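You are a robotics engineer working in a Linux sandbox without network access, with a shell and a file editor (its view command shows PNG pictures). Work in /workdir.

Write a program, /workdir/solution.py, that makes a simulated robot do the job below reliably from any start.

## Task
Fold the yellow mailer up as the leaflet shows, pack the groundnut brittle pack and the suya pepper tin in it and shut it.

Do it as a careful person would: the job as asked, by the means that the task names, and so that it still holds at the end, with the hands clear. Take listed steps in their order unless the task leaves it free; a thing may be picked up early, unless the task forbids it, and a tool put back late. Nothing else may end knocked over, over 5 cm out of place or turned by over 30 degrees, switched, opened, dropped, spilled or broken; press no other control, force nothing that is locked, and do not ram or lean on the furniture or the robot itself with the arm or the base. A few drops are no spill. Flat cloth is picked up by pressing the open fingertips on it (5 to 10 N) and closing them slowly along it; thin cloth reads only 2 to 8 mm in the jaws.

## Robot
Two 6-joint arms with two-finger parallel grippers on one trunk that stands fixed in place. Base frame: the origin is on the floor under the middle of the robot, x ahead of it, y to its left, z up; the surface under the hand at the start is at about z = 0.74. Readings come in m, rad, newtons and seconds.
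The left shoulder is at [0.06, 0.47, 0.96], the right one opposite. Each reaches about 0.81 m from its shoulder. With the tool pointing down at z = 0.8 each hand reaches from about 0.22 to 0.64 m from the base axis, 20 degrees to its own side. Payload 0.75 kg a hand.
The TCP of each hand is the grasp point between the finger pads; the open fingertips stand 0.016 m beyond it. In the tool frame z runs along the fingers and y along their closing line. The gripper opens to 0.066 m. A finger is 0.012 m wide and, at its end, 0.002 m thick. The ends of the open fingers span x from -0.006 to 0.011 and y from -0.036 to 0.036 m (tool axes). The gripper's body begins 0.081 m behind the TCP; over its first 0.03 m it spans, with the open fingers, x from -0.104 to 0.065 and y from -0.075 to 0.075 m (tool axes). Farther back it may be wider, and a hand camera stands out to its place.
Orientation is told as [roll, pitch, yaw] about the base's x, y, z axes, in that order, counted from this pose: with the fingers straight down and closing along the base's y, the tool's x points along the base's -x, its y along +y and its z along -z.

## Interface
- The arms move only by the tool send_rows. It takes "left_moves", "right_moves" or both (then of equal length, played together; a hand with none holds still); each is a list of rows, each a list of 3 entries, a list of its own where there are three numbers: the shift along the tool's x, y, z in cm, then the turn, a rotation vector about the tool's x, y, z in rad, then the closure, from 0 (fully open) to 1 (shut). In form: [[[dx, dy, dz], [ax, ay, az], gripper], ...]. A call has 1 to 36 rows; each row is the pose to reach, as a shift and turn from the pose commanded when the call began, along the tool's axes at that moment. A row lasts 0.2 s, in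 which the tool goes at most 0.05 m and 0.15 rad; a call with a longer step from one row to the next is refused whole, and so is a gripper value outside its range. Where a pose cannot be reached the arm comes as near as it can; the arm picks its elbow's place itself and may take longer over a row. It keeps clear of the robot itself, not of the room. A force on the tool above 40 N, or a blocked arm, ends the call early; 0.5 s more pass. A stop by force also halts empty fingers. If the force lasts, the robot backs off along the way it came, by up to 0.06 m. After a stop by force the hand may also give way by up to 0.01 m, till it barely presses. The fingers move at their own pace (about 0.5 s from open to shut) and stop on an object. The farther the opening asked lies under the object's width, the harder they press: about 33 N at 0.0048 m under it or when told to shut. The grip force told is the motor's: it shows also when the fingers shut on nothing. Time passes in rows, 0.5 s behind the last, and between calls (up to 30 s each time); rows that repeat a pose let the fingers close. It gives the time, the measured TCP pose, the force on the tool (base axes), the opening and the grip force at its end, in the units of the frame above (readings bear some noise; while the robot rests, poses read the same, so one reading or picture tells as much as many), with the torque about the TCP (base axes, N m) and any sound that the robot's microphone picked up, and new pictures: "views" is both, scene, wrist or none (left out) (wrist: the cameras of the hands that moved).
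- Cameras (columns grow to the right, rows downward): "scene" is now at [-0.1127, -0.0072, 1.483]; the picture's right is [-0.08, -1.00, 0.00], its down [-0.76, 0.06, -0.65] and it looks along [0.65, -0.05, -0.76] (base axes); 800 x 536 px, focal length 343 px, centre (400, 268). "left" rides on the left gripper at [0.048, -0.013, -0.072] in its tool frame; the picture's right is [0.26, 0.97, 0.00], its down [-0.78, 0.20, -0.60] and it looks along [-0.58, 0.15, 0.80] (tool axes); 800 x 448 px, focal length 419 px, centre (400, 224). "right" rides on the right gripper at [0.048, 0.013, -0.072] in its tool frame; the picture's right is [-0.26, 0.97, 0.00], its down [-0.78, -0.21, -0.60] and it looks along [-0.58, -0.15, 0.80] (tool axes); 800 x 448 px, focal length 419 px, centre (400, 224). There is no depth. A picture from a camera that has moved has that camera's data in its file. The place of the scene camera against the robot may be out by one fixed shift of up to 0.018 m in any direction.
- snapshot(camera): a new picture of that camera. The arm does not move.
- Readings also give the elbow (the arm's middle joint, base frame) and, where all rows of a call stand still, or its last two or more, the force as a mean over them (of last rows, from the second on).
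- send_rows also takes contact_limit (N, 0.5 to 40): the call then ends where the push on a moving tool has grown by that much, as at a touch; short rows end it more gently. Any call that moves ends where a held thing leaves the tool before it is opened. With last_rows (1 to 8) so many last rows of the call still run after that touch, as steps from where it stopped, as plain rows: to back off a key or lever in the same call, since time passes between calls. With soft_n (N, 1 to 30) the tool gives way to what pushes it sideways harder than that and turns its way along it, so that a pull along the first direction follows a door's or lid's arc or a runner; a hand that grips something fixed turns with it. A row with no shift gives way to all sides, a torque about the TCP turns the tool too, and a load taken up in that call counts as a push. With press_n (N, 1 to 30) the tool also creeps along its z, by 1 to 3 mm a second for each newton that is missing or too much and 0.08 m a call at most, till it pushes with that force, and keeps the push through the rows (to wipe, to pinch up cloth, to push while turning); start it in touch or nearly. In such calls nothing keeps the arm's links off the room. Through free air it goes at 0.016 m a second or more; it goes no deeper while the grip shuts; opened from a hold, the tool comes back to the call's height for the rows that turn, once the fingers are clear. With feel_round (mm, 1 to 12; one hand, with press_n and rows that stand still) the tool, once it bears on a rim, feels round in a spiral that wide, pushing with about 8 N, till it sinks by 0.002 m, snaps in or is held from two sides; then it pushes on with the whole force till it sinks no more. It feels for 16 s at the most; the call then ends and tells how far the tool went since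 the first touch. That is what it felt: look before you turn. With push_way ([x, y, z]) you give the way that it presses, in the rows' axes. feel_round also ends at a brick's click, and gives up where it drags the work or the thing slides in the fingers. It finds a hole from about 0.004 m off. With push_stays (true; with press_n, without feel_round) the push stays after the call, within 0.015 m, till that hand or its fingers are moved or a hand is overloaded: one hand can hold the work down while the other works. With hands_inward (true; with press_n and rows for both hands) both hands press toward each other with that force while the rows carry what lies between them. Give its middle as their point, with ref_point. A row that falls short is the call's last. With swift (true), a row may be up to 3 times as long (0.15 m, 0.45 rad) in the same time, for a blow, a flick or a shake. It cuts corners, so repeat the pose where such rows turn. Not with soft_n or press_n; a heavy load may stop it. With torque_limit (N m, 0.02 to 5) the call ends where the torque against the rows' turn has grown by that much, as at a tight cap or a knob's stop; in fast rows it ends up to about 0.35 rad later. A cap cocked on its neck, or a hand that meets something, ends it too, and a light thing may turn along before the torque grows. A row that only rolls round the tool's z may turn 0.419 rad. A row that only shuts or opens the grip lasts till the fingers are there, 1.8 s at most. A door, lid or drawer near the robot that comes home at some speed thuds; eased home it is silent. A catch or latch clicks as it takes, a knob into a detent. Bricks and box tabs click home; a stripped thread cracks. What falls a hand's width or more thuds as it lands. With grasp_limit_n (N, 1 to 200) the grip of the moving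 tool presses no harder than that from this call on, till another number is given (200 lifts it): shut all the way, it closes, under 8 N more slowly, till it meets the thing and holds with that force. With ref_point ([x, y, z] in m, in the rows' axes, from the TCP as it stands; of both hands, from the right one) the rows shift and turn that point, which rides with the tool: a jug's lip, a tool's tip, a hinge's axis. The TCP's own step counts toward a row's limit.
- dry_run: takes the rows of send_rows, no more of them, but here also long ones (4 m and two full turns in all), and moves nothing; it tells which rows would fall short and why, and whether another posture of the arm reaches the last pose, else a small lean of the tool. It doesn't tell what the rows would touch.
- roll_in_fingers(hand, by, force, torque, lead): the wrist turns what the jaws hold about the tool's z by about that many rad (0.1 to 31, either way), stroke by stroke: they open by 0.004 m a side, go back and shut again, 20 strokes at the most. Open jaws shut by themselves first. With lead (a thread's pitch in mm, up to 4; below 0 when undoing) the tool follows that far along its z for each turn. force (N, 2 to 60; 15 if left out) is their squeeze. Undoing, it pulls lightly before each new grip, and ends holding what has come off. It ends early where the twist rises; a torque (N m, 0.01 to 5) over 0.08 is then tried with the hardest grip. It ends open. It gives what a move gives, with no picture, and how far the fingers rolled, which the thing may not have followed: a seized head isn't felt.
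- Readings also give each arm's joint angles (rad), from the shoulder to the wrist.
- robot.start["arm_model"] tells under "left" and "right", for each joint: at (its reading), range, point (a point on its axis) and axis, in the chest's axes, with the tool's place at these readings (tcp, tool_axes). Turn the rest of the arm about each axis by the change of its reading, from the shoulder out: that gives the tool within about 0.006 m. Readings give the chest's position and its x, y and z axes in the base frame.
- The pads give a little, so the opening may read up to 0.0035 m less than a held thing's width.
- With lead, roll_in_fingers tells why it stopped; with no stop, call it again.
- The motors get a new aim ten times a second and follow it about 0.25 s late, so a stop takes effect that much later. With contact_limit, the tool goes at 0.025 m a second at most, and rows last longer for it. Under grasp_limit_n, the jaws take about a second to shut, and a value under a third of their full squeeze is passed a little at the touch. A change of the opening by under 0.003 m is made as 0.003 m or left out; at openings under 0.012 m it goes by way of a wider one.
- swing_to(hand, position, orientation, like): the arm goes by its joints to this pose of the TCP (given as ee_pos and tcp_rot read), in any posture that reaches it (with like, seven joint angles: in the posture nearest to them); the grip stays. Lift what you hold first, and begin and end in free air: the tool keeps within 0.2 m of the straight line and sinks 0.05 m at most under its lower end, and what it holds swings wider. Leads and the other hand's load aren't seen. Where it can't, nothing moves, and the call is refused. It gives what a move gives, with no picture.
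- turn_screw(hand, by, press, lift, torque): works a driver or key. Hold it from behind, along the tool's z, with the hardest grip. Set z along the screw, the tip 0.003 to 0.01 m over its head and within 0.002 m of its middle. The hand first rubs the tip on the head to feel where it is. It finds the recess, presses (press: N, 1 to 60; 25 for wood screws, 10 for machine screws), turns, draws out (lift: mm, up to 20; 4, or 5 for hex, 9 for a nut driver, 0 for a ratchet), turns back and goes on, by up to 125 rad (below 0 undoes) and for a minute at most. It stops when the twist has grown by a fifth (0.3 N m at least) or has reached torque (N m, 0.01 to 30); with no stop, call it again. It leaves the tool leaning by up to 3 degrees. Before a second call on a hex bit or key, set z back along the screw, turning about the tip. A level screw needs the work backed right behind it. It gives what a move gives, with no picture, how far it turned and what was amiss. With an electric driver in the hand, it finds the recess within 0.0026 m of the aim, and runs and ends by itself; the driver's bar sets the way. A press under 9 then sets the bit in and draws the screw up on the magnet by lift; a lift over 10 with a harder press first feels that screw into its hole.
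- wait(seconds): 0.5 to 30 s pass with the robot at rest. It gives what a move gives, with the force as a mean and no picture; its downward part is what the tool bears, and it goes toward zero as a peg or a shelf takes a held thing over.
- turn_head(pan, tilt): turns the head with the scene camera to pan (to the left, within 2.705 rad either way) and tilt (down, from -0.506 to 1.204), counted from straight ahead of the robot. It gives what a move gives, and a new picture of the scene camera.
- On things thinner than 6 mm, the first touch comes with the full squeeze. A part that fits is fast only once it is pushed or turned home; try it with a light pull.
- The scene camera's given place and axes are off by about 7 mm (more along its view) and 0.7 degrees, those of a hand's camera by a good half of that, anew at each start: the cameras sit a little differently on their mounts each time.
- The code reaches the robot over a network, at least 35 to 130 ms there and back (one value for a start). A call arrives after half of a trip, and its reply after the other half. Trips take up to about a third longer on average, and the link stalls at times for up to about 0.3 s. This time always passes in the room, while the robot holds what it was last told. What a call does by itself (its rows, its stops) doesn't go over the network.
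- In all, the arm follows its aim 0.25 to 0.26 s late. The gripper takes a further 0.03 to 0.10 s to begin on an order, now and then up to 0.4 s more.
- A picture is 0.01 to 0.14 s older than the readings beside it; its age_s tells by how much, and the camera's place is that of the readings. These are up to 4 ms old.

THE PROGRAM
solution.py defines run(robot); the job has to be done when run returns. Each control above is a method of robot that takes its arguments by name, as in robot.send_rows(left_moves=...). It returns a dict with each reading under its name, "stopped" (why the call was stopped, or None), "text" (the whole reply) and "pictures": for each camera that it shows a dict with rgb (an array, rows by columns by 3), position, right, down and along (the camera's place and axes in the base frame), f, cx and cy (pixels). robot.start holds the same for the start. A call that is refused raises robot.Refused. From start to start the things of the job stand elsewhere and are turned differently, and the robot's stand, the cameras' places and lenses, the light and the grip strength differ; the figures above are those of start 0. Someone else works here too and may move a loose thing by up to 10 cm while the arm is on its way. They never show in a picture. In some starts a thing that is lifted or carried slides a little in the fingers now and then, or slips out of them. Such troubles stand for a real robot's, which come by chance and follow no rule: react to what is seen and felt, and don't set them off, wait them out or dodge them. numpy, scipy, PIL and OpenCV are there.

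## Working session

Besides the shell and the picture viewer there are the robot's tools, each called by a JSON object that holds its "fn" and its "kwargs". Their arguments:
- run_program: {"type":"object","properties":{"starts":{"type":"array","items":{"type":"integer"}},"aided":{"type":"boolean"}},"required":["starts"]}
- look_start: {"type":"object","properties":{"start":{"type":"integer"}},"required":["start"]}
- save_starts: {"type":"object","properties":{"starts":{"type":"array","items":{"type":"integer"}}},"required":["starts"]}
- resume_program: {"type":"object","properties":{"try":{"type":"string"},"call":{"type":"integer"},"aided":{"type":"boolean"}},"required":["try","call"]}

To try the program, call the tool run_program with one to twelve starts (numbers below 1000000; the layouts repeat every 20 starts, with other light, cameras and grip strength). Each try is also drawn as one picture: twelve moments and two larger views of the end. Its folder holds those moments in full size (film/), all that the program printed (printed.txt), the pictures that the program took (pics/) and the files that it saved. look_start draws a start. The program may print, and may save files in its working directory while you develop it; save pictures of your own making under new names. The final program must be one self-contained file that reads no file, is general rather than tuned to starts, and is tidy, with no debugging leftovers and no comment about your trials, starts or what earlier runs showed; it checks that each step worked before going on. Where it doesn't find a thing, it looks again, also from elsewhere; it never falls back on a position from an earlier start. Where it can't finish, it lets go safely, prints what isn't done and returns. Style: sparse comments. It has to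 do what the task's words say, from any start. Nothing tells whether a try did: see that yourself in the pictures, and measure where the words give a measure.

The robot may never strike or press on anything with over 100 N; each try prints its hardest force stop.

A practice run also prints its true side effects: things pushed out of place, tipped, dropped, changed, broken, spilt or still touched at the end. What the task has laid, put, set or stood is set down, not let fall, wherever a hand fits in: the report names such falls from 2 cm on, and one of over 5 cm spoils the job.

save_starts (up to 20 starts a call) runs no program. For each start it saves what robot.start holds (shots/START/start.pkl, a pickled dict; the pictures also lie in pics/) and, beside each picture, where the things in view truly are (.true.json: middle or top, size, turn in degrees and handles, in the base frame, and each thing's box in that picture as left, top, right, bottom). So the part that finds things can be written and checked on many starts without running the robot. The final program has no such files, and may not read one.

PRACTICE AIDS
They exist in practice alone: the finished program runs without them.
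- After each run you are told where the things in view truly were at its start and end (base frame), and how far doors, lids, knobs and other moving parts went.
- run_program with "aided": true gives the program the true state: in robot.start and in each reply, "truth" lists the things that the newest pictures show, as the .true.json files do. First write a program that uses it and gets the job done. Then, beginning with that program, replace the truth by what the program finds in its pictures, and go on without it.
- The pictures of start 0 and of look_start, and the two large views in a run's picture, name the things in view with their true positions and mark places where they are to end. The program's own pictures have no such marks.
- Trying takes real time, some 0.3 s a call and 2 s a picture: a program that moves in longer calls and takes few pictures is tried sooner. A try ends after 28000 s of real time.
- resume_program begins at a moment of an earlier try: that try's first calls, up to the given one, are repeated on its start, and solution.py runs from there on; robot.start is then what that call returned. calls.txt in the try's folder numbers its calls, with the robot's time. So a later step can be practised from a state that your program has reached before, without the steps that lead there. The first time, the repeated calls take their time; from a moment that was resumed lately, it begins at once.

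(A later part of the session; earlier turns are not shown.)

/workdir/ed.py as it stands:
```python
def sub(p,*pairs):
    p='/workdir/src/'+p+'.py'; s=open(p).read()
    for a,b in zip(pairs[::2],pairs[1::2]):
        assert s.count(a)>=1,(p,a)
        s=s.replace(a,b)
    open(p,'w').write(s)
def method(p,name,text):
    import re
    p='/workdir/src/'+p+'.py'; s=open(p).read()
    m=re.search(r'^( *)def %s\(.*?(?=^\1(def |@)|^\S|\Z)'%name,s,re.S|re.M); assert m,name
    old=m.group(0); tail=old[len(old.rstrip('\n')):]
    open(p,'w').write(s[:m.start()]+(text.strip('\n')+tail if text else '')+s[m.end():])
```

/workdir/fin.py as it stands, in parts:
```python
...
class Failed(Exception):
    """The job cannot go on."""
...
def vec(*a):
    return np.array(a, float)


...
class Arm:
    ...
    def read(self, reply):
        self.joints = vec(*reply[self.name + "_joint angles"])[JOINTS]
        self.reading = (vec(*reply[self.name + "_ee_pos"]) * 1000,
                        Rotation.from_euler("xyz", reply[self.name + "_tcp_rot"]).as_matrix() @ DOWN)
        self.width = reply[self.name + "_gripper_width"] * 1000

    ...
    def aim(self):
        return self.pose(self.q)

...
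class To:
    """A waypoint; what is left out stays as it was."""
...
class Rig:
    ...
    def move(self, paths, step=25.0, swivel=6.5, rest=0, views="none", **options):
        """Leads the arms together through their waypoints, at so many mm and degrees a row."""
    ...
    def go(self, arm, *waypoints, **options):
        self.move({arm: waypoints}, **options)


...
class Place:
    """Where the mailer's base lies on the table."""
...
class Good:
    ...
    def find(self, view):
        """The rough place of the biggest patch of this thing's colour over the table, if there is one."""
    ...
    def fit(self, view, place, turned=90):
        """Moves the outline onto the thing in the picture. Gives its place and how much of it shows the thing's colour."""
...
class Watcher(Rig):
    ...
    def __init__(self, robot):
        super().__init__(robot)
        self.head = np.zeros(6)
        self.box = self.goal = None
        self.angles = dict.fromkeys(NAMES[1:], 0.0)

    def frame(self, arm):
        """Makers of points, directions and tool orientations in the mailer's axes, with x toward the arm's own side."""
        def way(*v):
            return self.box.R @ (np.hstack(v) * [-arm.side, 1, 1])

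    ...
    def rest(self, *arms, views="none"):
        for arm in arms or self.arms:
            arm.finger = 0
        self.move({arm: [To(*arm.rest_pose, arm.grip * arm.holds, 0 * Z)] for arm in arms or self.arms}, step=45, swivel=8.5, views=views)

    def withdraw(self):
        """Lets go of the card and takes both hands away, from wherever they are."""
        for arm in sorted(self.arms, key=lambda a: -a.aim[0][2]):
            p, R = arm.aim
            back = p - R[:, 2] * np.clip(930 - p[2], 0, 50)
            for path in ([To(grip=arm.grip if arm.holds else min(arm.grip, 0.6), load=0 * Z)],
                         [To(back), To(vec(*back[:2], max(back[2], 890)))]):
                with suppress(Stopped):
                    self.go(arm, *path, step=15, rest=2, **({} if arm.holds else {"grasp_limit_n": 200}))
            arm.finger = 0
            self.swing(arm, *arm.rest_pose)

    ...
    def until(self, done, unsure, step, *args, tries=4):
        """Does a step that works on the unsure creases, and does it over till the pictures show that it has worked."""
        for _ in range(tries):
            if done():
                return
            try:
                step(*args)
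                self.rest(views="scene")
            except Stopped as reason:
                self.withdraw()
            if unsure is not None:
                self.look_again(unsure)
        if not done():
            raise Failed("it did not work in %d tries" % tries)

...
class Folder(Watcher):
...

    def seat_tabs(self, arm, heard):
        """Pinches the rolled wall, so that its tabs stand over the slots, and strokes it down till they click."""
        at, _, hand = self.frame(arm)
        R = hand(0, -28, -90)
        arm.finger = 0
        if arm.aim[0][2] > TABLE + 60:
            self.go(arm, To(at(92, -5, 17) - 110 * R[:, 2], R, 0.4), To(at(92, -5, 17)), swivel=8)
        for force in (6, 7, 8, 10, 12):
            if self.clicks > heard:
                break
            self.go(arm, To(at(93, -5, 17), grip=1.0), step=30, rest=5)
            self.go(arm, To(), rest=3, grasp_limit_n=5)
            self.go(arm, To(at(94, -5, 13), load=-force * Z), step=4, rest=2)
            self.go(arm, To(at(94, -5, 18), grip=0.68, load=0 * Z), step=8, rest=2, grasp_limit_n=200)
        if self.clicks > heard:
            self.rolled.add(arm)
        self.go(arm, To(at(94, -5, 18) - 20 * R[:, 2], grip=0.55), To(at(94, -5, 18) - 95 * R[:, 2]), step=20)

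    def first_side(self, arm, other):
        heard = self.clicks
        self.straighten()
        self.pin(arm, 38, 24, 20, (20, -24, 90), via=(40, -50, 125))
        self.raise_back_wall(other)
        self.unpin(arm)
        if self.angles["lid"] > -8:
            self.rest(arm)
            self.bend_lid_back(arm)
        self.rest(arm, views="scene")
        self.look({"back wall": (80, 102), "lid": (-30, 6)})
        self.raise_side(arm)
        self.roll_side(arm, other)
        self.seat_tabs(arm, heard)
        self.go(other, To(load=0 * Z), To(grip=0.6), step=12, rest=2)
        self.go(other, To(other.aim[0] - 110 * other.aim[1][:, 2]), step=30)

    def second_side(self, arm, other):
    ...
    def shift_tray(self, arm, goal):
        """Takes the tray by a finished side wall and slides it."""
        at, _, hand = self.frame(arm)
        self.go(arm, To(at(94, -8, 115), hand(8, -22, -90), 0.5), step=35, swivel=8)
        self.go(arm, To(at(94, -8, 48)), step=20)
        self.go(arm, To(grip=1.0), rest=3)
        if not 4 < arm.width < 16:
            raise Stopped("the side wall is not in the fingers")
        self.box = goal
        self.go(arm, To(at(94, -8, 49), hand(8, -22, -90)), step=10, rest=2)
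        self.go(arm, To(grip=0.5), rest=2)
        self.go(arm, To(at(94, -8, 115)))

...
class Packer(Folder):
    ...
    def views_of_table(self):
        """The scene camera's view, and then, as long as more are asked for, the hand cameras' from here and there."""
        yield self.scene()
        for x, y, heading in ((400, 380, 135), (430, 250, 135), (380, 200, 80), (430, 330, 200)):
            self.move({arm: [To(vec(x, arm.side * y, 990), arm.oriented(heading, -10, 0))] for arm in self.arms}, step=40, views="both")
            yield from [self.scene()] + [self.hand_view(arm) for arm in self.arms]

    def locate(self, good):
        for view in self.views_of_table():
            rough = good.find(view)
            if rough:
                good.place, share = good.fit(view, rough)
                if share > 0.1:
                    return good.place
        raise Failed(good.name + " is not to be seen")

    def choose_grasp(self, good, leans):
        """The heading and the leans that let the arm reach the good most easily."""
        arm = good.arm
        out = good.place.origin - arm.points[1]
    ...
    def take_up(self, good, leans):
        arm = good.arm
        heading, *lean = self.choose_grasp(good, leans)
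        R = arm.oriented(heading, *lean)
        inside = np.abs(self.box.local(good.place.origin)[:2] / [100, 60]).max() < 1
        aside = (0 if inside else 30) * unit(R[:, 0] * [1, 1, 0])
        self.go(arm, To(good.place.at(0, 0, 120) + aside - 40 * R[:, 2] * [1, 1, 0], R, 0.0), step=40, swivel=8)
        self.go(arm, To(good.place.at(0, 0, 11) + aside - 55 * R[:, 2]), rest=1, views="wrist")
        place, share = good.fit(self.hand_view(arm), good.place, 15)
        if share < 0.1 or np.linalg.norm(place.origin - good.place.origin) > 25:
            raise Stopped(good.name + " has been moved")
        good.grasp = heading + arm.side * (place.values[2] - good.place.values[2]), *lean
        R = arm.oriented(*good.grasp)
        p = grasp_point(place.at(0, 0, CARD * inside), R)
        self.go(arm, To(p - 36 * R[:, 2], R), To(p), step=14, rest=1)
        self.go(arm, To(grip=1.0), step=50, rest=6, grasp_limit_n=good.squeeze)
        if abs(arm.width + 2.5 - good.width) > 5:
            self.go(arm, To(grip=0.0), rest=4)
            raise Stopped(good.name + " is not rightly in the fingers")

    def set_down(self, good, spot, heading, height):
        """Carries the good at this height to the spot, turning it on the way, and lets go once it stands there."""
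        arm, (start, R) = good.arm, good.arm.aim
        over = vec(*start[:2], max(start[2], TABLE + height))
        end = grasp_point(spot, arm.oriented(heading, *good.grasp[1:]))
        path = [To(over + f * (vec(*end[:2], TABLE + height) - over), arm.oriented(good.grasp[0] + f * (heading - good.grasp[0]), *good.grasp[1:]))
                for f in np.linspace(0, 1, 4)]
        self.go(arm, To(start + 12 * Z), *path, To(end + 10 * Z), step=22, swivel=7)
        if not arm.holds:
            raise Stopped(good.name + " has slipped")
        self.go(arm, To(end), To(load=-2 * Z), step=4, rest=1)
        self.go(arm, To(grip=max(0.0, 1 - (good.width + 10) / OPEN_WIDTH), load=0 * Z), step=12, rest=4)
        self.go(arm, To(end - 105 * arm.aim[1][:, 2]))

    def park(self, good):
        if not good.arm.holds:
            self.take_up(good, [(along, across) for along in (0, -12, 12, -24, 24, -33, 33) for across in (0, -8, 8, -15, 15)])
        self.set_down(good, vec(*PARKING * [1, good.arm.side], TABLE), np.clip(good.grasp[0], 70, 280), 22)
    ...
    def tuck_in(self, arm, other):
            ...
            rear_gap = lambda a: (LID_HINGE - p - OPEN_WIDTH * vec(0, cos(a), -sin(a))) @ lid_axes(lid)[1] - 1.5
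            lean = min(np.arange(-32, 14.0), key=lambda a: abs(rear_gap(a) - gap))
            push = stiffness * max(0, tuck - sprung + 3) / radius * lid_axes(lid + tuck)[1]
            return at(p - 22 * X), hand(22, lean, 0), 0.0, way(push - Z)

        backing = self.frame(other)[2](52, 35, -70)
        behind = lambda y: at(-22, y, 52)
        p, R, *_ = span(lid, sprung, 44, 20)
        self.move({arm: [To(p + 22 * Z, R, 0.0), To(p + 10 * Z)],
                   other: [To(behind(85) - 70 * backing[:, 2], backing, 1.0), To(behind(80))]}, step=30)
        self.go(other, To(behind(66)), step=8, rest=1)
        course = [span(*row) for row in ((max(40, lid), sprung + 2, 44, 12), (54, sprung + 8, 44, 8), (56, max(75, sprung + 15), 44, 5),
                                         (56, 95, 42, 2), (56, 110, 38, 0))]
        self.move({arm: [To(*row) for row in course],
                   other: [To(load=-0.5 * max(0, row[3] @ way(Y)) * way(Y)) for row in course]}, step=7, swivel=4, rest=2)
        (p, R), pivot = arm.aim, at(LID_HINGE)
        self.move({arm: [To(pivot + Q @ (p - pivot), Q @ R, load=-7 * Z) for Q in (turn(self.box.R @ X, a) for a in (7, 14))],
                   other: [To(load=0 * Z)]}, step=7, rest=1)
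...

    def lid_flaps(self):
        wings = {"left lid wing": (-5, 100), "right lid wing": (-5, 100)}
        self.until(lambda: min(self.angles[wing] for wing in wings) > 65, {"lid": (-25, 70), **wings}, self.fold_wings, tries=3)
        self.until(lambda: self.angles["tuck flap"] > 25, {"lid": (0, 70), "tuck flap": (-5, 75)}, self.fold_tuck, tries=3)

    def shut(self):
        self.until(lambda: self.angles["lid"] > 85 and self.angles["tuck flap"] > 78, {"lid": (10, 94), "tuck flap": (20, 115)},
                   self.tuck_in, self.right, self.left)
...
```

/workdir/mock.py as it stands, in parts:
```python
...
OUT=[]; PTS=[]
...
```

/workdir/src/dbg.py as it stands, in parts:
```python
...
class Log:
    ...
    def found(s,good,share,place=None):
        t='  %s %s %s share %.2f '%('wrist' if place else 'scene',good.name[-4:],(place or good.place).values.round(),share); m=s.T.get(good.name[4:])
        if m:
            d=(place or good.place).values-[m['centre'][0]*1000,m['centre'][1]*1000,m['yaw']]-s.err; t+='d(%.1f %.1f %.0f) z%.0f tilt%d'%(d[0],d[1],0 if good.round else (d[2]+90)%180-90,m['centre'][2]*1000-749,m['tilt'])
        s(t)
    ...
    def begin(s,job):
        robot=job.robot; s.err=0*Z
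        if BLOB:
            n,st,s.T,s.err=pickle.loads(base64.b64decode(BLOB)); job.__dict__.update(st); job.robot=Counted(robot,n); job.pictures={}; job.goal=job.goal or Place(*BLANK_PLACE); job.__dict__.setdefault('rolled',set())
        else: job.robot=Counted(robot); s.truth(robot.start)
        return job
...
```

View /workdir/m1.png

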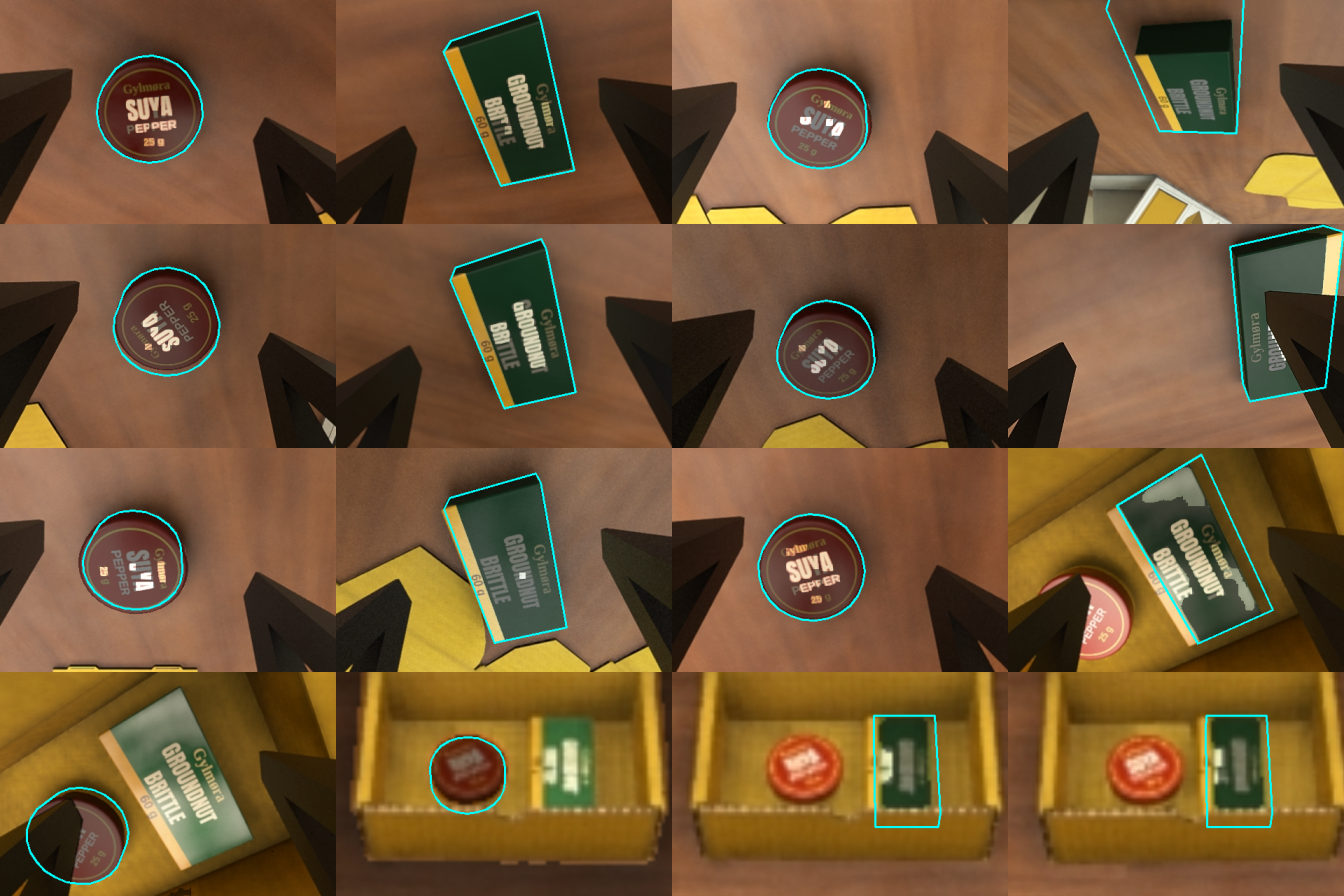

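```bash
cd /workdir; cat > e1.py <<'EOF'
from ed import *
sub('c_task','''        self.box = self.goal = None
''','''        self.box = self.goal = None
        self.cameras = "scene"
''','''                step(*args)
                self.rest(views="scene")
            except Stopped as reason:
                LOG("STOPPED", reason)  #DBG
                self.withdraw()
''','''                step(*args)
                self.rest(views=self.cameras)
            except Stopped as reason:
                LOG("STOPPED", reason)  #DBG
                self.withdraw()
                self.rest(views=self.cameras)
''','''            p, R = arm.aim
            back = p - R[:, 2] * np.clip(930 - p[2], 0, 50)
            for path in ([To(grip=arm.grip if arm.holds else min(arm.grip, 0.6), load=0 * Z)],
                         [To(back), To(vec(*back[:2], max(back[2], 890)))]):
                with suppress(Stopped):
                    self.go(arm, *path, step=15, rest=2, **({} if arm.holds else {"grasp_limit_n": 200}))
''','''            if not arm.holds:
                with suppress(Stopped):
                    self.go(arm, To(load=0 * Z), To(grip=min(arm.grip, 0.6)), step=15, rest=3)
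            p, R = arm.aim
            back = p - R[:, 2] * np.clip(930 - p[2], 0, 50)
            with suppress(Stopped):
                self.go(arm, To(back, load=0 * Z), To(vec(*back[:2], max(back[2], 890))), step=15,
                        **({} if arm.holds else {"grasp_limit_n": 200}))
''')
sub('d_fold','def seat_tabs(self, arm, heard):','def seat_tabs(self, arm, heard, holder=None):',
'''            self.rolled.add(arm)
''','''            self.rolled.add(arm)
        if holder:
            self.go(holder, To(load=0 * Z), To(grip=0.6), step=12, rest=2)
            self.go(holder, To(holder.aim[0] - 110 * holder.aim[1][:, 2]), step=30)
''','''        self.seat_tabs(arm, heard)
        self.go(other, To(load=0 * Z), To(grip=0.6), step=12, rest=2)
        self.go(other, To(other.aim[0] - 110 * other.aim[1][:, 2]), step=30)
''','''        self.seat_tabs(arm, heard, other)
''','hand(8, -22, -90)','hand(2, -22, -90)')
method('e_pack','locate','''
    def locate(self, good):
        """Looks for the good where it was last, and else all over the table."""
        for view in self.views_of_table():
            for rough in filter(None, (good.place, good.find(view))):
                place, share = good.fit(view, rough)
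                LOG.found(good, share, place)  #DBG
                if share > 0.3:
                    good.place = place
                    return place
        raise Failed(good.name + " is not to be seen")
''')
sub('e_pack','if share < 0.1 or np','if share < 0.25 or np',
'''        self.go(arm, To(end), To(load=-2 * Z), step=4, rest=1)
''','''        self.go(arm, To(end), To(load=-2 * Z), step=4, rest=1)
        good.place = Place(*spot[:2], arm.side * heading)
''','''    def lid_flaps(self):
''','''    def lid_flaps(self):
        """The head sees the half shut lid edge-on, so from here on the hands rest beside the mailer and look too."""
        self.cameras = "both"
        for arm in self.arms:
            at, _, hand = self.frame(arm)
            arm.rest_pose = at(250, -20, 165), hand(52, 0, 0)
''','''        self.move({arm: [To(p + 22 * Z, R, 0.0), To(p + 10 * Z)],
                   other: [To(behind(85) - 70 * backing[:, 2], backing, 1.0), To(behind(80))]}, step=30)''',
'''        self.move({arm: [To(p + way(130, 0, 35), R, 0.0), To(p + 22 * Z), To(p + 10 * Z)],
                   other: [To(behind(115) - 170 * backing[:, 2], backing, 1.0), To(behind(85) - 70 * backing[:, 2]), To(behind(80))]},
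                  step=30, swivel=8)''')
sub('dbg',"job.__dict__.setdefault('rolled',set())","job.__dict__.setdefault('rolled',set()); job.__dict__.setdefault('cameras','scene')","('wrist' if place else 'scene',good","(sys._getframe(1).f_code.co_name,good")
EOF
python3 e1.py; cat mock.py
```

```text
# mock.py start [x y yaw] : the whole program against a perfect robot; prints warnings only
import sys,os,pickle,json,numpy as np,mk
g={'__name__':'sol0'}; exec(compile(mk.build(snap=0,clear=0),'solution.py','exec'),g); globals().update({k:v for k,v in g.items() if k[0]!='_'})
class Bot:
    Refused=KeyError; n=0; rows=0
    def __getattr__(s,k):
        def f(**kw):
            s.n+=1; s.rows+=2.5+max(len(kw.get('left_moves',[])),len(kw.get('right_moves',[])))+5*kw.get('seconds',0); return {'stopped':None,'text':'','clock':0}
        return f
def take(self,reply):
    self.reply=reply
    for a in self.arms:
        a.joints=a.q-a.offset; a.width=max(5,66*(1-a.grip))
        for gd in self.goods:
            if gd.arm is a and a.grip>.99 and self.carrying: a.width=gd.width-2
Rig.take=take
OUT=[]; PTS=[]
def note(rig,arms):
    fr=sys._getframe(2)
    while fr.f_code.co_name in('go','both','move'): fr=fr.f_back
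    if LOG.warn: OUT.append('%s:%d '%(fr.f_code.co_name,fr.f_lineno-fr.f_code.co_firstlineno)+' '.join({w[:4]:w for w in sorted(LOG.warn,reverse=True)}.values()))
    LOG.warn=set()
LOG.note=note; LOG.f=open(os.devnull,'w'); LOG.found=lambda *a:0
_reach=LOG.reach
def reach(arm,q,p,R,grip=1.):
    _reach(arm,q,p,R,grip); PTS.append(GB@R.T+p)
    if abs(q[4])<0.3: LOG.warn.add('SING %s %.2f'%(arm.name,q[4]))
    if q[2]<0.55: LOG.warn.add('FAR %s %.2f'%(arm.name,q[2]))
LOG.reach=reach
def look(self,unsure=None):
    if unsure and len(unsure)==1 and 'front ear' in list(unsure)[0]: self.angles[list(unsure)[0]]=16
    return 0
Watcher.look=look; Watcher.hand_view=lambda s,a:None; Good.fit=lambda s,v,p,t=0:(p,1); Packer.locate=lambda s,g:g.place
_sd=Packer.set_down
def sd(s,good,spot,heading,h): _sd(s,good,spot,heading,h); good.place=Place(*spot[:2],heading*good.arm.side)
Packer.set_down=sd
def job_for(n):
    b=Bot(); b.start=pickle.load(open(f'shots/{n}/start.pkl','rb')); j=Packer(b); j.carrying=False
    T={t['name']:t for t in json.load(open(f'shots/{n}/pics/000_scene.true.json'))['things']}
    P=lambda t:Place(t['centre'][0]*1000,t['centre'][1]*1000,t['yaw'])
    j.box=P(T['yellow mailer'])
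    for gd,a in zip(j.goods,j.arms):
        gd.arm=a; gd.place=P(T[gd.name[4:]]) if gd.name[4:] in T else None
    for a in j.arms: j.swing(a,*a.rest_pose)
    LOG.warn=set(); OUT.clear(); return j
def fold_all(j):
    T=[]; j.goal=j.box
    j.carrying=False
    for gd in j.goods: gd.place=Place(400,455*gd.arm.side,40*gd.arm.side)
    def pack(): j.place_tray(); j.carrying=True; j.pack(); j.carrying=False
    for st in (j.front_wall,j.ears,j.back_and_side,j.other_side,pack,j.lid_flaps,j.shut):
        r=j.robot.rows; st(); T.append(round((j.robot.rows-r)/5))
    return T
if __name__=='__main__':
    j=job_for(int(sys.argv[1])); j.box=Place(*map(float,sys.argv[2:5])); print(fold_all(j),j.robot.n); print('\n'.join(OUT))
```

```bash
cd /workdir; python3 - <<'EOF'
s=open('mock.py').read()
s=s.replace("    self.reply=reply\n","    self.reply=reply\n    if sys._getframe(3).f_code.co_name=='seat_tabs': self.clicks+=1\n    LOG.A=self.angles; LOG.place=self.box\n")
s=s.replace("clear=0)","clear=int(os.environ.get('CLEAR',0)))")
s=s.replace("    LOG.warn=set()\nLOG.note","    g=' '.join('%s=%.0f'%(k,v) for k,v in LOG.gap.items() if v<(2 if 'fing' in k else 10)); LOG.gap={}\n    if g: OUT.append('   %s:%d '%(fr.f_code.co_name,fr.f_lineno-fr.f_code.co_firstlineno)+g)\n    LOG.warn=set()\nLOG.note")
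open('mock.py','w').write(s)
EOF
time CLEAR=1 python3 mock.py 0 354 0 -90 | cut -c1-200
```

```text
[89, 87, 150, 79, 48, 55, 49] 189
   raise_front_wall:14 r:fing/rfe=0
   raise_front_wall:15 r:fing/rfe=0
   raise_front_wall:18 r:fing/rfe=0 r:fing/F=0
   raise_front_wall:20 r:fing/rfe=0 r:fing/F=0
   raise_front_wall:25 r:fing/rfe=0
   raise_front_wall:26 r:fing/rfe=0
   crease_front_wall:11 r:fing/F=0
   crease_front_wall:16 r:fing/F=0
   clamp_front_wall:8 l:fing/F=2
   clamp_front_wall:9 l:fing/F=0
crease_front_ear:6 DECK right 14
crease_front_ear:8 DECK right 14
   crease_front_ear:8 r:fing/rfe=0
   crease_front_ear:10 r:fing/rfe=0
   crease_front_ear:12 r:fing/rfe=0
   crease_back_ear:9 r:fing/rbe=0
   crease_back_ear:11 r:fing/rbe=0
   crease_ears:7 l:fing/F=0
   clamp_front_wall:8 r:fing/F=2
   clamp_front_wall:9 r:fing/F=0
crease_front_ear:6 DECK left 14
crease_front_ear:8 DECK left 14
   crease_front_ear:8 l:fing/lfe=0
   crease_front_ear:10 l:fing/lfe=0
   crease_front_ear:12 l:fing/lfe=0
   crease_back_ear:9 l:fing/lbe=0
   crease_back_ear:11 l:fing/lbe=0
   crease_ears:7 r:fing/F=0
pin:6 SING right 0.28
pin:7 SING right 0.27
   pin:7 r:rail/rfe=4
   raise_back_wall:13 l:fing/lbe=0
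   raise_back_wall:16 l:fing/lbe=0 hands=0
   raise_back_wall:23 hands=1
   raise_back_wall:13 l:fing/lbe=0
raise_back_wall:16 DECK left 13
   raise_back_wall:16 l:fing/lbe=0 hands=1
   raise_back_wall:23 hands=1 l:fing/lbe=0
   raise_back_wall:13 l:fing/lbe=0
   raise_back_wall:16 l:fing/lbe=0 hands=1 l:fing/lfe=1
   raise_back_wall:23 hands=2 l:fing/lbe=0
   raise_back_wall:13 l:fing/lbe=0
   raise_back_wall:16 l:fing/lbe=0 hands=2 l:fing/lfe=1
   raise_back_wall:20 l:fing/lfe=1 l:fing/lbe=0 hands=2
unpin:2 SING right 0.27
   unpin:2 r:cam/lid=7 r:rail/rfe=4 r:cam/rw=7 hands=2
   bend_lid_back:5 r:fing/tuck=0
   bend_lid_back:6 r:fing/tuck=0
   roll_side:6 r:fing/ri=0 r:fing/rt=0
   roll_side:7 r:fing/rt=0 r:fing/ri=0 r:rail/ri=4 r:fing/ro=0
   roll_side:8 r:fing/ro=0 r:fing/rt=0 r:fing/ri=0 r:rail/ri=0
   nod:3 l:fing/lfe=1 l:fing/lbe=0
   roll_side:11 r:fing/ro=0 r:fing/rt=0 r:fing/ri=1 r:rail/ri=0
roll_side:14 SING right 0.28
   roll_side:14 r:fing/ro=0 r:fing/rt=0 r:fing/ri=0 r:rail/ri=0 r:fing/F=0
   seat_tabs:11 r:fing/rfe=0 r:fing/ro=0 r:fing/rt=0 r:fing/ri=0
   seat_tabs:13 r:fing/rfe=0 r:fing/ro=0 r:fing/rt=0 r:fing/ri=0
   seat_tabs:14 r:fing/F=0 r:fing/rfe=0 r:fing/ro=0 r:fing/rt=0 r:fing/ri=0
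   seat_tabs:16 r:fing/F=0 r:fing/rfe=2 r:fing/ro=0 r:fing/ri=0
   seat_tabs:20 l:fing/lbe=0
   shift_tray:5 r:fing/rfe=0 r:fing/ro=0 r:fing/rt=0 r:fing/ri=0
   shift_tray:9 r:fing/rfe=1 r:fing/ro=0 r:fing/rt=0 r:fing/ri=0
   pin:6 r:rail/lid=6 r:rail/rw=6
   pin:7 r:rail/lid=4 r:rail/rw=4
   roll_side:6 l:fing/li=0 l:fing/lt=0
   roll_side:7 l:fing/lt=0 l:fing/li=0 l:rail/li=4 l:fing/lo=0
   roll_side:8 l:fing/lo=0 l:fing/lt=0 l:fing/li=0 l:rail/li=0
   roll_side:11 l:fing/lo=0 l:fing/lt=0 l:fing/li=1 l:rail/li=0
roll_side:14 SING left 0.29
   roll_side:14 l:fing/lo=0 l:fing/lt=0 l:fing/li=0 l:rail/li=0 hands=2 l:fing/F=0
   seat_tabs:11 l:fing/lfe=0 l:fing/lo=0 l:fing/lt=0 l:fing/li=0 hands=7
   seat_tabs:13 l:fing/lfe=0 l:fing/lo=0 l:fing/lt=0 l:fing/li=0 hands=7
   seat_tabs:14 l:fing/F=0 l:fing/lfe=0 l:fing/lo=0 l:fing/lt=0 l:fing/li=0 hands=7
   seat_tabs:16 l:fing/F=0 l:fing/lfe=2 l:fing/lo=0 l:fing/li=0 hands=8
   unpin:2 r:rail/lid=4 r:rail/rw=4
   set_down:12 l:fing/li=0
   set_down:12 r:fing/ri=2
   fold_wings:20 l:fing/lw=0 r:fing/rw=0
   fold_wings:23 l:fing/lw=0 hands=3 r:fing/rw=0
   fold_wings:24 hands=4
   fold_wings:26 hands=7
   fold_wings:28 hands=10
rest:3 REACH left 0 [ 0.2  0.   2.4 -5.   0.9  4.1]
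fold_tuck:11 REACH left 0 [ 0.2  0.1  2.2 -5.1  1.1  4.4]
fold_tuck:12 REACH left 0 [ 0.4  0.5  2.2 -4.3  1.4  6.2]
fold_tuck:13 REACH left 0 [ 0.6  0.5  2.1 -4.2  1.3  6.3]
   fold_tuck:13 l:fing/tuck=0 r:fing/tuck=0
fold_tuck:16 REACH left 0 [ 0.6  0.5  2.1 -4.2  1.3  5.3]
   fold_tuck:16 l:fing/tuck=0 r:fing/tuck=0 l:fing/lw=0 r:fing/rw=0
fold_tuck:17 REACH left 0 [ 0.6  0.5  2.1 -4.2  1.3  5.3]
   fold_tuck:17 l:fing/lw=1 r:fing/rw=1
fold_tuck:19 REACH left 0 [ 0.4  0.5  2.3 -4.3  1.4  5.4]
rest:3 REACH left 0 [ 0.2  0.1  2.2 -5.1  1.1  4.3]
tuck_in:16 REACH left 0 [ 0.2  0.1  2.2 -5.2  1.   4.3] FAR left 0.38
tuck_in:19 REACH left 0 [ 0.6  1.   1.  -5.2  1.2  6. ]
tuck_in:22 REACH left 0 [ 0.6  1.   1.1 -5.2  1.2  5.9]
   tuck_in:22 r:rail/tuck=0 r:cam/tuck=0 r:fing/tuck=0 r:fing/lid=0
tuck_in:26 REACH left 0 [ 0.6  1.   1.1 -5.2  1.2  5.9]
   tuck_in:26 r:fing/lid=0 r:rail/lid=1 r:fing/tuck=0 r:rail/tuck=0 r:cam/tuck=0 r:wrist/tuck=0
tuck_in:28 REACH left 0 [ 0.4  1.   1.  -5.3  1.4  6. ]
tuck_in:32 REACH right 0 [ 0.9  0.7  1.3 -5.9  0.9  5.5]
   tuck_in:32 r:fing/lid=0 r:rail/lid=0 r:fing/tuck=0 r:rail/tuck=0 r:cam/tuck=4 r:wrist/tuck=1
tuck_in:37 REACH right 0 [ 0.9  0.6  1.2 -5.9  1.1  5.5]
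rest:3 REACH left 0 [ 0.2  0.1  2.2 -5.1  1.   4.3]
real	0m12.139s
user	0m12.206s
sys	0m0.083s
```

```bash
cd /workdir; sed -i 's/at(250, -20, 165), hand(52, 0, 0)/at(240, -15, 225), hand(28, 6, 0)/' src/e_pack.py; CLEAR=1 python3 mock.py 0 354 0 -90 | cut -c1-200 | sed -n '/fold_wings/,$p'; python3 mk.py 8 9 061
```

```text
   fold_wings:20 l:fing/lw=0 r:fing/rw=0
   fold_wings:23 l:fing/lw=0 hands=3 r:fing/rw=0
   fold_wings:24 hands=4
   fold_wings:26 hands=7
   fold_wings:28 hands=10
rest:3 SING left 0.20
   fold_tuck:13 l:fing/tuck=0 r:fing/tuck=0
   fold_tuck:16 l:fing/tuck=0 r:fing/tuck=0 l:fing/lw=0 r:fing/rw=0
   fold_tuck:17 l:fing/lw=1 r:fing/rw=1
tuck_in:16 REACH left 0 [ 0.3  1.2  0.4  1.   1.7 -0. ] FAR left 0.38
   tuck_in:22 r:rail/tuck=0 r:cam/tuck=0 r:fing/tuck=0 r:fing/lid=0
   tuck_in:26 r:fing/lid=0 r:rail/lid=1 r:fing/tuck=0 r:rail/tuck=0 r:cam/tuck=0 r:wrist/tuck=0
   tuck_in:32 r:fing/lid=0 r:rail/lid=0 r:fing/tuck=0 r:rail/tuck=0 r:cam/tuck=4 r:wrist/tuck=1
runs/061_start0 ['== checkpoint 8 call 276 t 728.8 clicks 4\n']
1768 lines
```

```bash
cd /workdir; sed -i 's/hand(28, 6, 0)/hand(25, 14, 0)/; s/To(behind(115) - 170 \* backing\[:, 2\], backing, 1.0)/To(behind(100) + way(-170, 0, 70), backing, 1.0)/' src/e_pack.py; CLEAR=1 python3 mock.py 0 354 0 -90 | cut -c1-200 | sed -n '/fold_wings:28/,$p'; python3 mk.py 8 9 061
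```

```text
   fold_wings:28 hands=10
rest:3 SING left 0.25
   fold_tuck:13 l:fing/tuck=0 r:fing/tuck=0
   fold_tuck:16 l:fing/tuck=0 r:fing/tuck=0 l:fing/lw=0 r:fing/rw=0
   fold_tuck:17 l:fing/lw=1 r:fing/rw=1
   tuck_in:22 r:rail/tuck=0 r:cam/tuck=0 r:fing/tuck=0 r:fing/lid=0
   tuck_in:26 r:fing/lid=0 r:rail/lid=1 r:fing/tuck=0 r:rail/tuck=0 r:cam/tuck=0 r:wrist/tuck=0
   tuck_in:32 r:fing/lid=0 r:rail/lid=0 r:fing/tuck=0 r:rail/tuck=0 r:cam/tuck=4 r:wrist/tuck=1
runs/061_start0 ['== checkpoint 8 call 276 t 728.8 clicks 4\n']
1768 lines
```

{"fn": "resume_program", "kwargs": {"try": "061_start0", "call": 276, "aided": true}}

```text
start 0: the program ran to its end; ended at 873 s after 57 calls; force stops 0; side effects: none; picture: runs/062_start0/film.png
truly, at the start (base frame, m): yellow mailer middle [0.38, -0.142, 0.741], turned -28.0 degrees; groundnut brittle pack middle [0.423, -0.402, 0.749], turned 6.0 degrees; yellow mailer inside top [0.382, -0.139, 0.743], turned -28.0 degrees; suya pepper tin middle [0.564, 0.239, 0.749], turned -50.0 degrees; yellow mailer front wall middle [0.338, -0.223, 0.741], turned to 0.0 degrees (shut 90.0, open 0.0); yellow mailer right front ear middle [0.445, -0.279, 0.741], turned to -0.0 degrees (shut 90.0, open 0.0); yellow mailer left front ear middle [0.231, -0.165, 0.741], turned to -0.0 degrees (shut 90.0, open 0.0); yellow mailer left back ear middle [0.316, -0.006, 0.741], turned to 0.0 degrees (shut 90.0, open 0.0); yellow mailer right outer wall middle [0.496, -0.204, 0.741], turned to -0.0 degrees (shut 90.0, open 0.0); yellow mailer left lid wing middle [0.368, 0.07, 0.741], turned to 0.0 degrees (shut 90.0, open 0.0); yellow mailer left outer wall middle [0.265, -0.081, 0.741], turned to -0.0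 degrees (shut 90.0, open 0.0); yellow mailer left wall top middle [0.233, -0.064, 0.741], turned to 0.0 degrees (shut 90.0, open 0.0); yellow mailer left inner wall middle [0.202, -0.048, 0.741], turned to 0.0 degrees (shut 90.0, open 0.0); yellow mailer right wall top middle [0.528, -0.221, 0.741], turned to 0.0 degrees (shut 90.0, open 0.0); yellow mailer back wall middle [0.423, -0.061, 0.741], turned to -0.0 degrees (shut 90.0, open 0.0); yellow mailer right inner wall middle [0.559, -0.237, 0.741], turned to 0.0 degrees (shut 90.0, open 0.0)
truly, at the end (base frame, m): yellow mailer middle [0.463, -0.058, 0.742], turned -121.0 degrees; groundnut brittle pack middle [0.439, -0.078, 0.753], turned 149.0 degrees; yellow mailer inside top [0.466, -0.06, 0.743], turned -121.0 degrees; suya pepper tin middle [0.458, -0.013, 0.753], turned -90.0 degrees; yellow mailer right lid wing middle [0.43, -0.157, 0.856], turned to 51.9 degrees (shut 90.0, open 0.0); yellow mailer right wall top middle [0.414, -0.14, 0.807], turned to 86.0 degrees (shut 90.0, open 0.0); yellow mailer tuck flap middle [0.475, -0.065, 0.943], turned to 1.3 degrees (shut 90.0, open 0.0); yellow mailer right outer wall middle [0.412, -0.142, 0.774], turned to 89.6 degrees (shut 90.0, open 0.0); yellow mailer right inner wall middle [0.416, -0.136, 0.775], turned to 93.4 degrees (shut 90.0, open 0.0); yellow mailer lid middle [0.498, -0.079, 0.861], turned to 17.9 degrees (shut 90.0, open 0.0); yellow mailer back wall middle [0.513, -0.088, 0.774], turned to 89.9 degrees (shut 90.0, open 0.0); yellow mailer front wall middle [0.412, -0.027, 0.774], turned to 89.5 degrees (shut 90.0, open 0.0); yellow mailer left lid wing middle [0.53, 0.015, 0.855], turned to 65.5 degrees (shut 90.0, open 0.0); yellow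 mailer left front ear middle [0.483, 0.041, 0.773], turned to 89.5 degrees (shut 90.0, open 0.0); yellow mailer left wall top middle [0.511, 0.024, 0.806], turned to 95.0 degrees (shut 90.0, open 0.0); yellow mailer left outer wall middle [0.513, 0.027, 0.774], turned to 89.6 degrees (shut 90.0, open 0.0)
truly, parts that move: yellow mailer front wall turns from 90 (shut) to 0 (open) degrees: 0 at the start, 0 to 89.5 on the way, 89.5 at the end; yellow mailer right front ear turns from 90 (shut) to 0 (open) degrees: -0 at the start, -0 to 89.5 on the way, 89.5 at the end; yellow mailer left front ear turns from 90 (shut) to 0 (open) degrees: -0 at the start, -0 to 90.6 on the way, 89.5 at the end; yellow mailer left back ear turns from 90 (shut) to 0 (open) degrees: 0 at the start, 0 to 90.4 on the way, 89.5 at the end; yellow mailer right outer wall turns from 90 (shut) to 0 (open) degrees: -0 at the start, -0 to 89.9 on the way, 89.6 at the end; yellow mailer left lid wing turns from 90 (shut) to 0 (open) degrees: 0 at the start, 0 to 116.2 on the way, 65.5 at the end; yellow mailer left outer wall turns from 90 (shut) to 0 (open) degrees: -0 at the start, -0 to 90.4 on the way, 89.6 at the end; yellow mailer left wall top turns from 90 (shut) to 0 (open) degrees: 0 at the start, -0.1 to 98.2 on the way, 95 at the end
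Could not shut the lid: it did not work in 4 tries. Not done: shut the lid.
```

```bash
cd /workdir; ./lg 062 190 | head -48
```

```text
277 fold_wings:17 |L p(-131 96 178) e(-1 1 0) F(-7 -11 -2) w37 |R p(131 93 177) e(1 -2 -1) F(6 -11 -2) w36   # M(362 -7 741)y-89 t0 F=89 B=89 lid=-14 tuck=-1 lfe=90 rfe=90 lbe=90 rbe=90 lo=9
  look1 r0 q0.85 (366 -5 -89) d(0.1 2.2 -0.3) 
278 fold_wings:19 |L p(-120 83 141) e(1 0 2) F(10 14 0) w37 |R p(121 83 142) e(0 1 3) F(-2 5 2) w36   
279 fold_wings:20 |L p(-120 83 141) e(1 0 2) F(6 7 -0) w2 |R p(121 83 142) e(0 0 3) F(-3 7 5) w2   # M(362 -7 743)y-89 t1 lid=-16 
280 fold_wings:23 |L p(-86 27 147) e(-0 1 5) F(-2 -1 4) w2 |R p(84 24 145) e(-2 -2 3) F(8 -6 5) w2   # M(367 -8 742)y-88 t0 lid=0 lw=90 rw=93 
281 fold_wings:24 |L p(-81 -19 88) e(5 3 7) F(3 -1 9) w2 |R p(87 -18 81) e(1 4 0) F(-3 -0 3) w2   # M(369 -8 747)y-88 t5 lid=59 rw=92 
283 fold_wings:26 |L p(-89 -22 80) e(-1 0 -1) F(8 1 -6) w17 |R p(88 -22 79) e(-0 0 -2) F(-5 1 -5) w17   # M(373 -7 741)y-89 t0 lid=36 lw=87 rw=87 
284 fold_wings:28 |L p(-120 -37 139) e(3 -3 -2) F(7 1 -5) w17 |R p(122 -33 140) e(-1 1 -1) F(-6 1 -4) w17   # M(372 -5 741)y-89 t0 
285 rest:3   
  look3 r0 q0.82 (376 -0 -89) d(-2.5 1.7 -0.4) lid=33/36 lw=97/87 rw=97/87
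286 fold_tuck:11 |L p(-136 -23 193) e(-0 -1 -2) F(1 4 -5) w32 |R p(135 -21 193) e(-1 1 -2) F(-1 6 -5) w33   
287 fold_tuck:12 |L p(-66 -24 192) e(-0 -2 -3) F(-4 -4 2) w32 |R p(65 -22 195) e(-1 0 0) F(4 -4 3) w33   
288 fold_tuck:13 |L p(-66 -21 192) e(0 1 -3) F(-4 -3 3) w2 |R p(64 -21 193) e(-2 1 -2) F(4 -5 3) w2   # M(373 -5 742)y-89 t0 lid=31 tuck=1 lw=86 rw=85 
289 fold_tuck:16 |L p(-64 -32 141) e(2 -1 1) F(-2 -4 4) w2 |R p(66 -32 138) e(-0 -0 -1) F(1 -1 1) w2   # M(531 -5 875)y-90 t80 lid=33 tuck=14 lw=87 rw=86 
290 fold_tuck:17 |L p(-66 -41 169) e(0 -3 -2) F(5 5 0) w2 |R p(64 -42 169) e(-2 -3 -2) F(-5 5 -1) w2   # M(474 -4 779)y-89 t40 lid=32 tuck=4 lw=86 
291 fold_tuck:19 |L p(-147 -39 169) e(-1 -1 -2) F(2 5 -6) w27 |R p(146 -40 171) e(0 -1 -1) F(-1 4 -5) w27   # M(489 -4 741)y-89 t0 F=90 lid=31 tuck=1 rw=85 
292 rest:3   # B=90 
  look3 r35 q0.65 (420 -1 -90) d(-1.6 -70.9 -0.9) lid=-1/31 tuck=52/1
== checkpoint 9 call 292 t 788.7 clicks 4
293 tuck_in:16 |R p(-22 27 231) e(-0 -2 11) F(10 -7 -3) w66 |L p(-87 106 94) e(-65 26 42) F(-4 -8 2) w0  REACH left 0 [ 0.4  1.2  0.5  1.   1.6 -0.1] left hand out of reach, approached as fa
STOPPED out of reach
294 withdraw:5 |R p(-23 27 232) e(-1 -2 12) F(8 -7 -2) w66   
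295 withdraw:9 |R p(-23 27 232) e(-1 -2 12) F(10 -7 -3) w66   
296 withdraw:12 |R p(236 -70 216) e(-0 1 -9) F(-4 7 -0) w66   
297 withdraw:5 |L p(-87 107 91) e(0 1 -3) F(2 9 -0) w26  REACH left 0 [ 0.4  1.2  0.5  1.   1.6 -0.1]  # M(486 -12 741)y-90 t0 
298 withdraw:9 |L p(-121 127 167) e(2 2 17) F(-3 -9 3) w26  REACH left 0 [ 0.3  1.2  0.4  1.   1.7 -0.1]  
299 withdraw:12 |L p(-245 -62 216) e(-1 1 -9) F(3 8 0) w26   
300 rest:3   
  look3 r35 q0.64 (416 -7 -90) d(-2.3 -71.8 -0.4) lid=10/31 tuck=37/1
301 tuck_in:16 |R p(-1 -10 218) e(2 -2 8) F(8 -8 -2) w66 |L p(-68 99 91) e(-46 20 39) F(1 2 2) w0  REACH left 0 [ 0.4  1.2  0.5  1.   1.6 -0.1] left hand out of reach, approached as far as t
STOPPED out of reach
302 withdraw:5 |R p(-1 -10 218) e(2 -2 8) F(7 -8 -1) w66   # M(478 -33 741)y-92 t0 
303 withdraw:9 |R p(-1 -10 218) e(2 -2 8) F(6 -7 -1) w66   
304 withdraw:12 |R p(230 -66 216) e(0 -0 -9) F(-3 7 0) w66   # M(478 -33 741)y-93 t0 
305 withdraw:5 |L p(-69 98 86) e(-0 -1 -5) F(-6 -14 3) w26  REACH left 0 [ 0.4  1.2  0.5  1.   1.5 -0.1]  # M(478 -40 741)y-94 t0 
306 withdraw:9 |L p(-100 119 158) e(4 1 8) F(-3 -10 1) w26  REACH left 0 [ 0.4  1.2  0.4  1.   1.6 -0. ]  
307 withdraw:12 |L p(-251 -61 217) e(-1 0 -8) F(3 8 0) w26   
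308 rest:3   
  look3 r35 q0.80 (481 -35 -94) d(-3.3 0.9 -0.3) lid=32/31 tuck=116/1
309 tuck_in:16 |R p(-22 -28 136) e(-0 -2 -1) F(1 -1 3) w66 |L p(-84 10 64) e(-9 16 19) F(-1 12 13) w0  REACH left 101 [ 0.5  1.3  0.6  0.9  1.5 -0.2]  # M(476 -53 741)y-95 t0 lid=32 tuck=2 l
310 tuck_in:19 |L p(-83 10 64) e(-18 10 18) F(-1 12 13) w0  REACH left 0 [ 0.5  1.3  0.4  0.9  1.5 -0.1] left hand out of reach, approached as far as the arm can: row 1 (row 1: joint 2 at it
STOPPED out of reach
311 withdraw:5 |R p(-22 -28 135) e(-0 -2 -2) F(2 -1 2) w66   
312 withdraw:9 |R p(-6 -34 185) e(-2 1 2) F(-10 8 -0) w66   
313 withdraw:12 |R p(211 -115 215) e(0 1 -10) F(-4 6 -0) w66   
314 withdraw:5 |L p(-76 -0 55) e(8 -11 -9) F(0 4 7) w27  REACH left 0 [ 0.5  1.2  0.6  0.9  1.5 -0.2]  # M(471 -64 741)y-95 t0 lid=33 tuck=1 lw=87 
315 withdraw:9 |L p(-108 14 127) e(12 -14 -23) F(0 -1 -4) w26  REACH left 0 [ 0.4  1.2  0.6  0.9  1.5 -0.2]  # M(471 -63 741)y-94 t0 
316 withdraw:12 |L p(-268 -146 216) e(0 -1 -9) F(2 7 0) w26   
```

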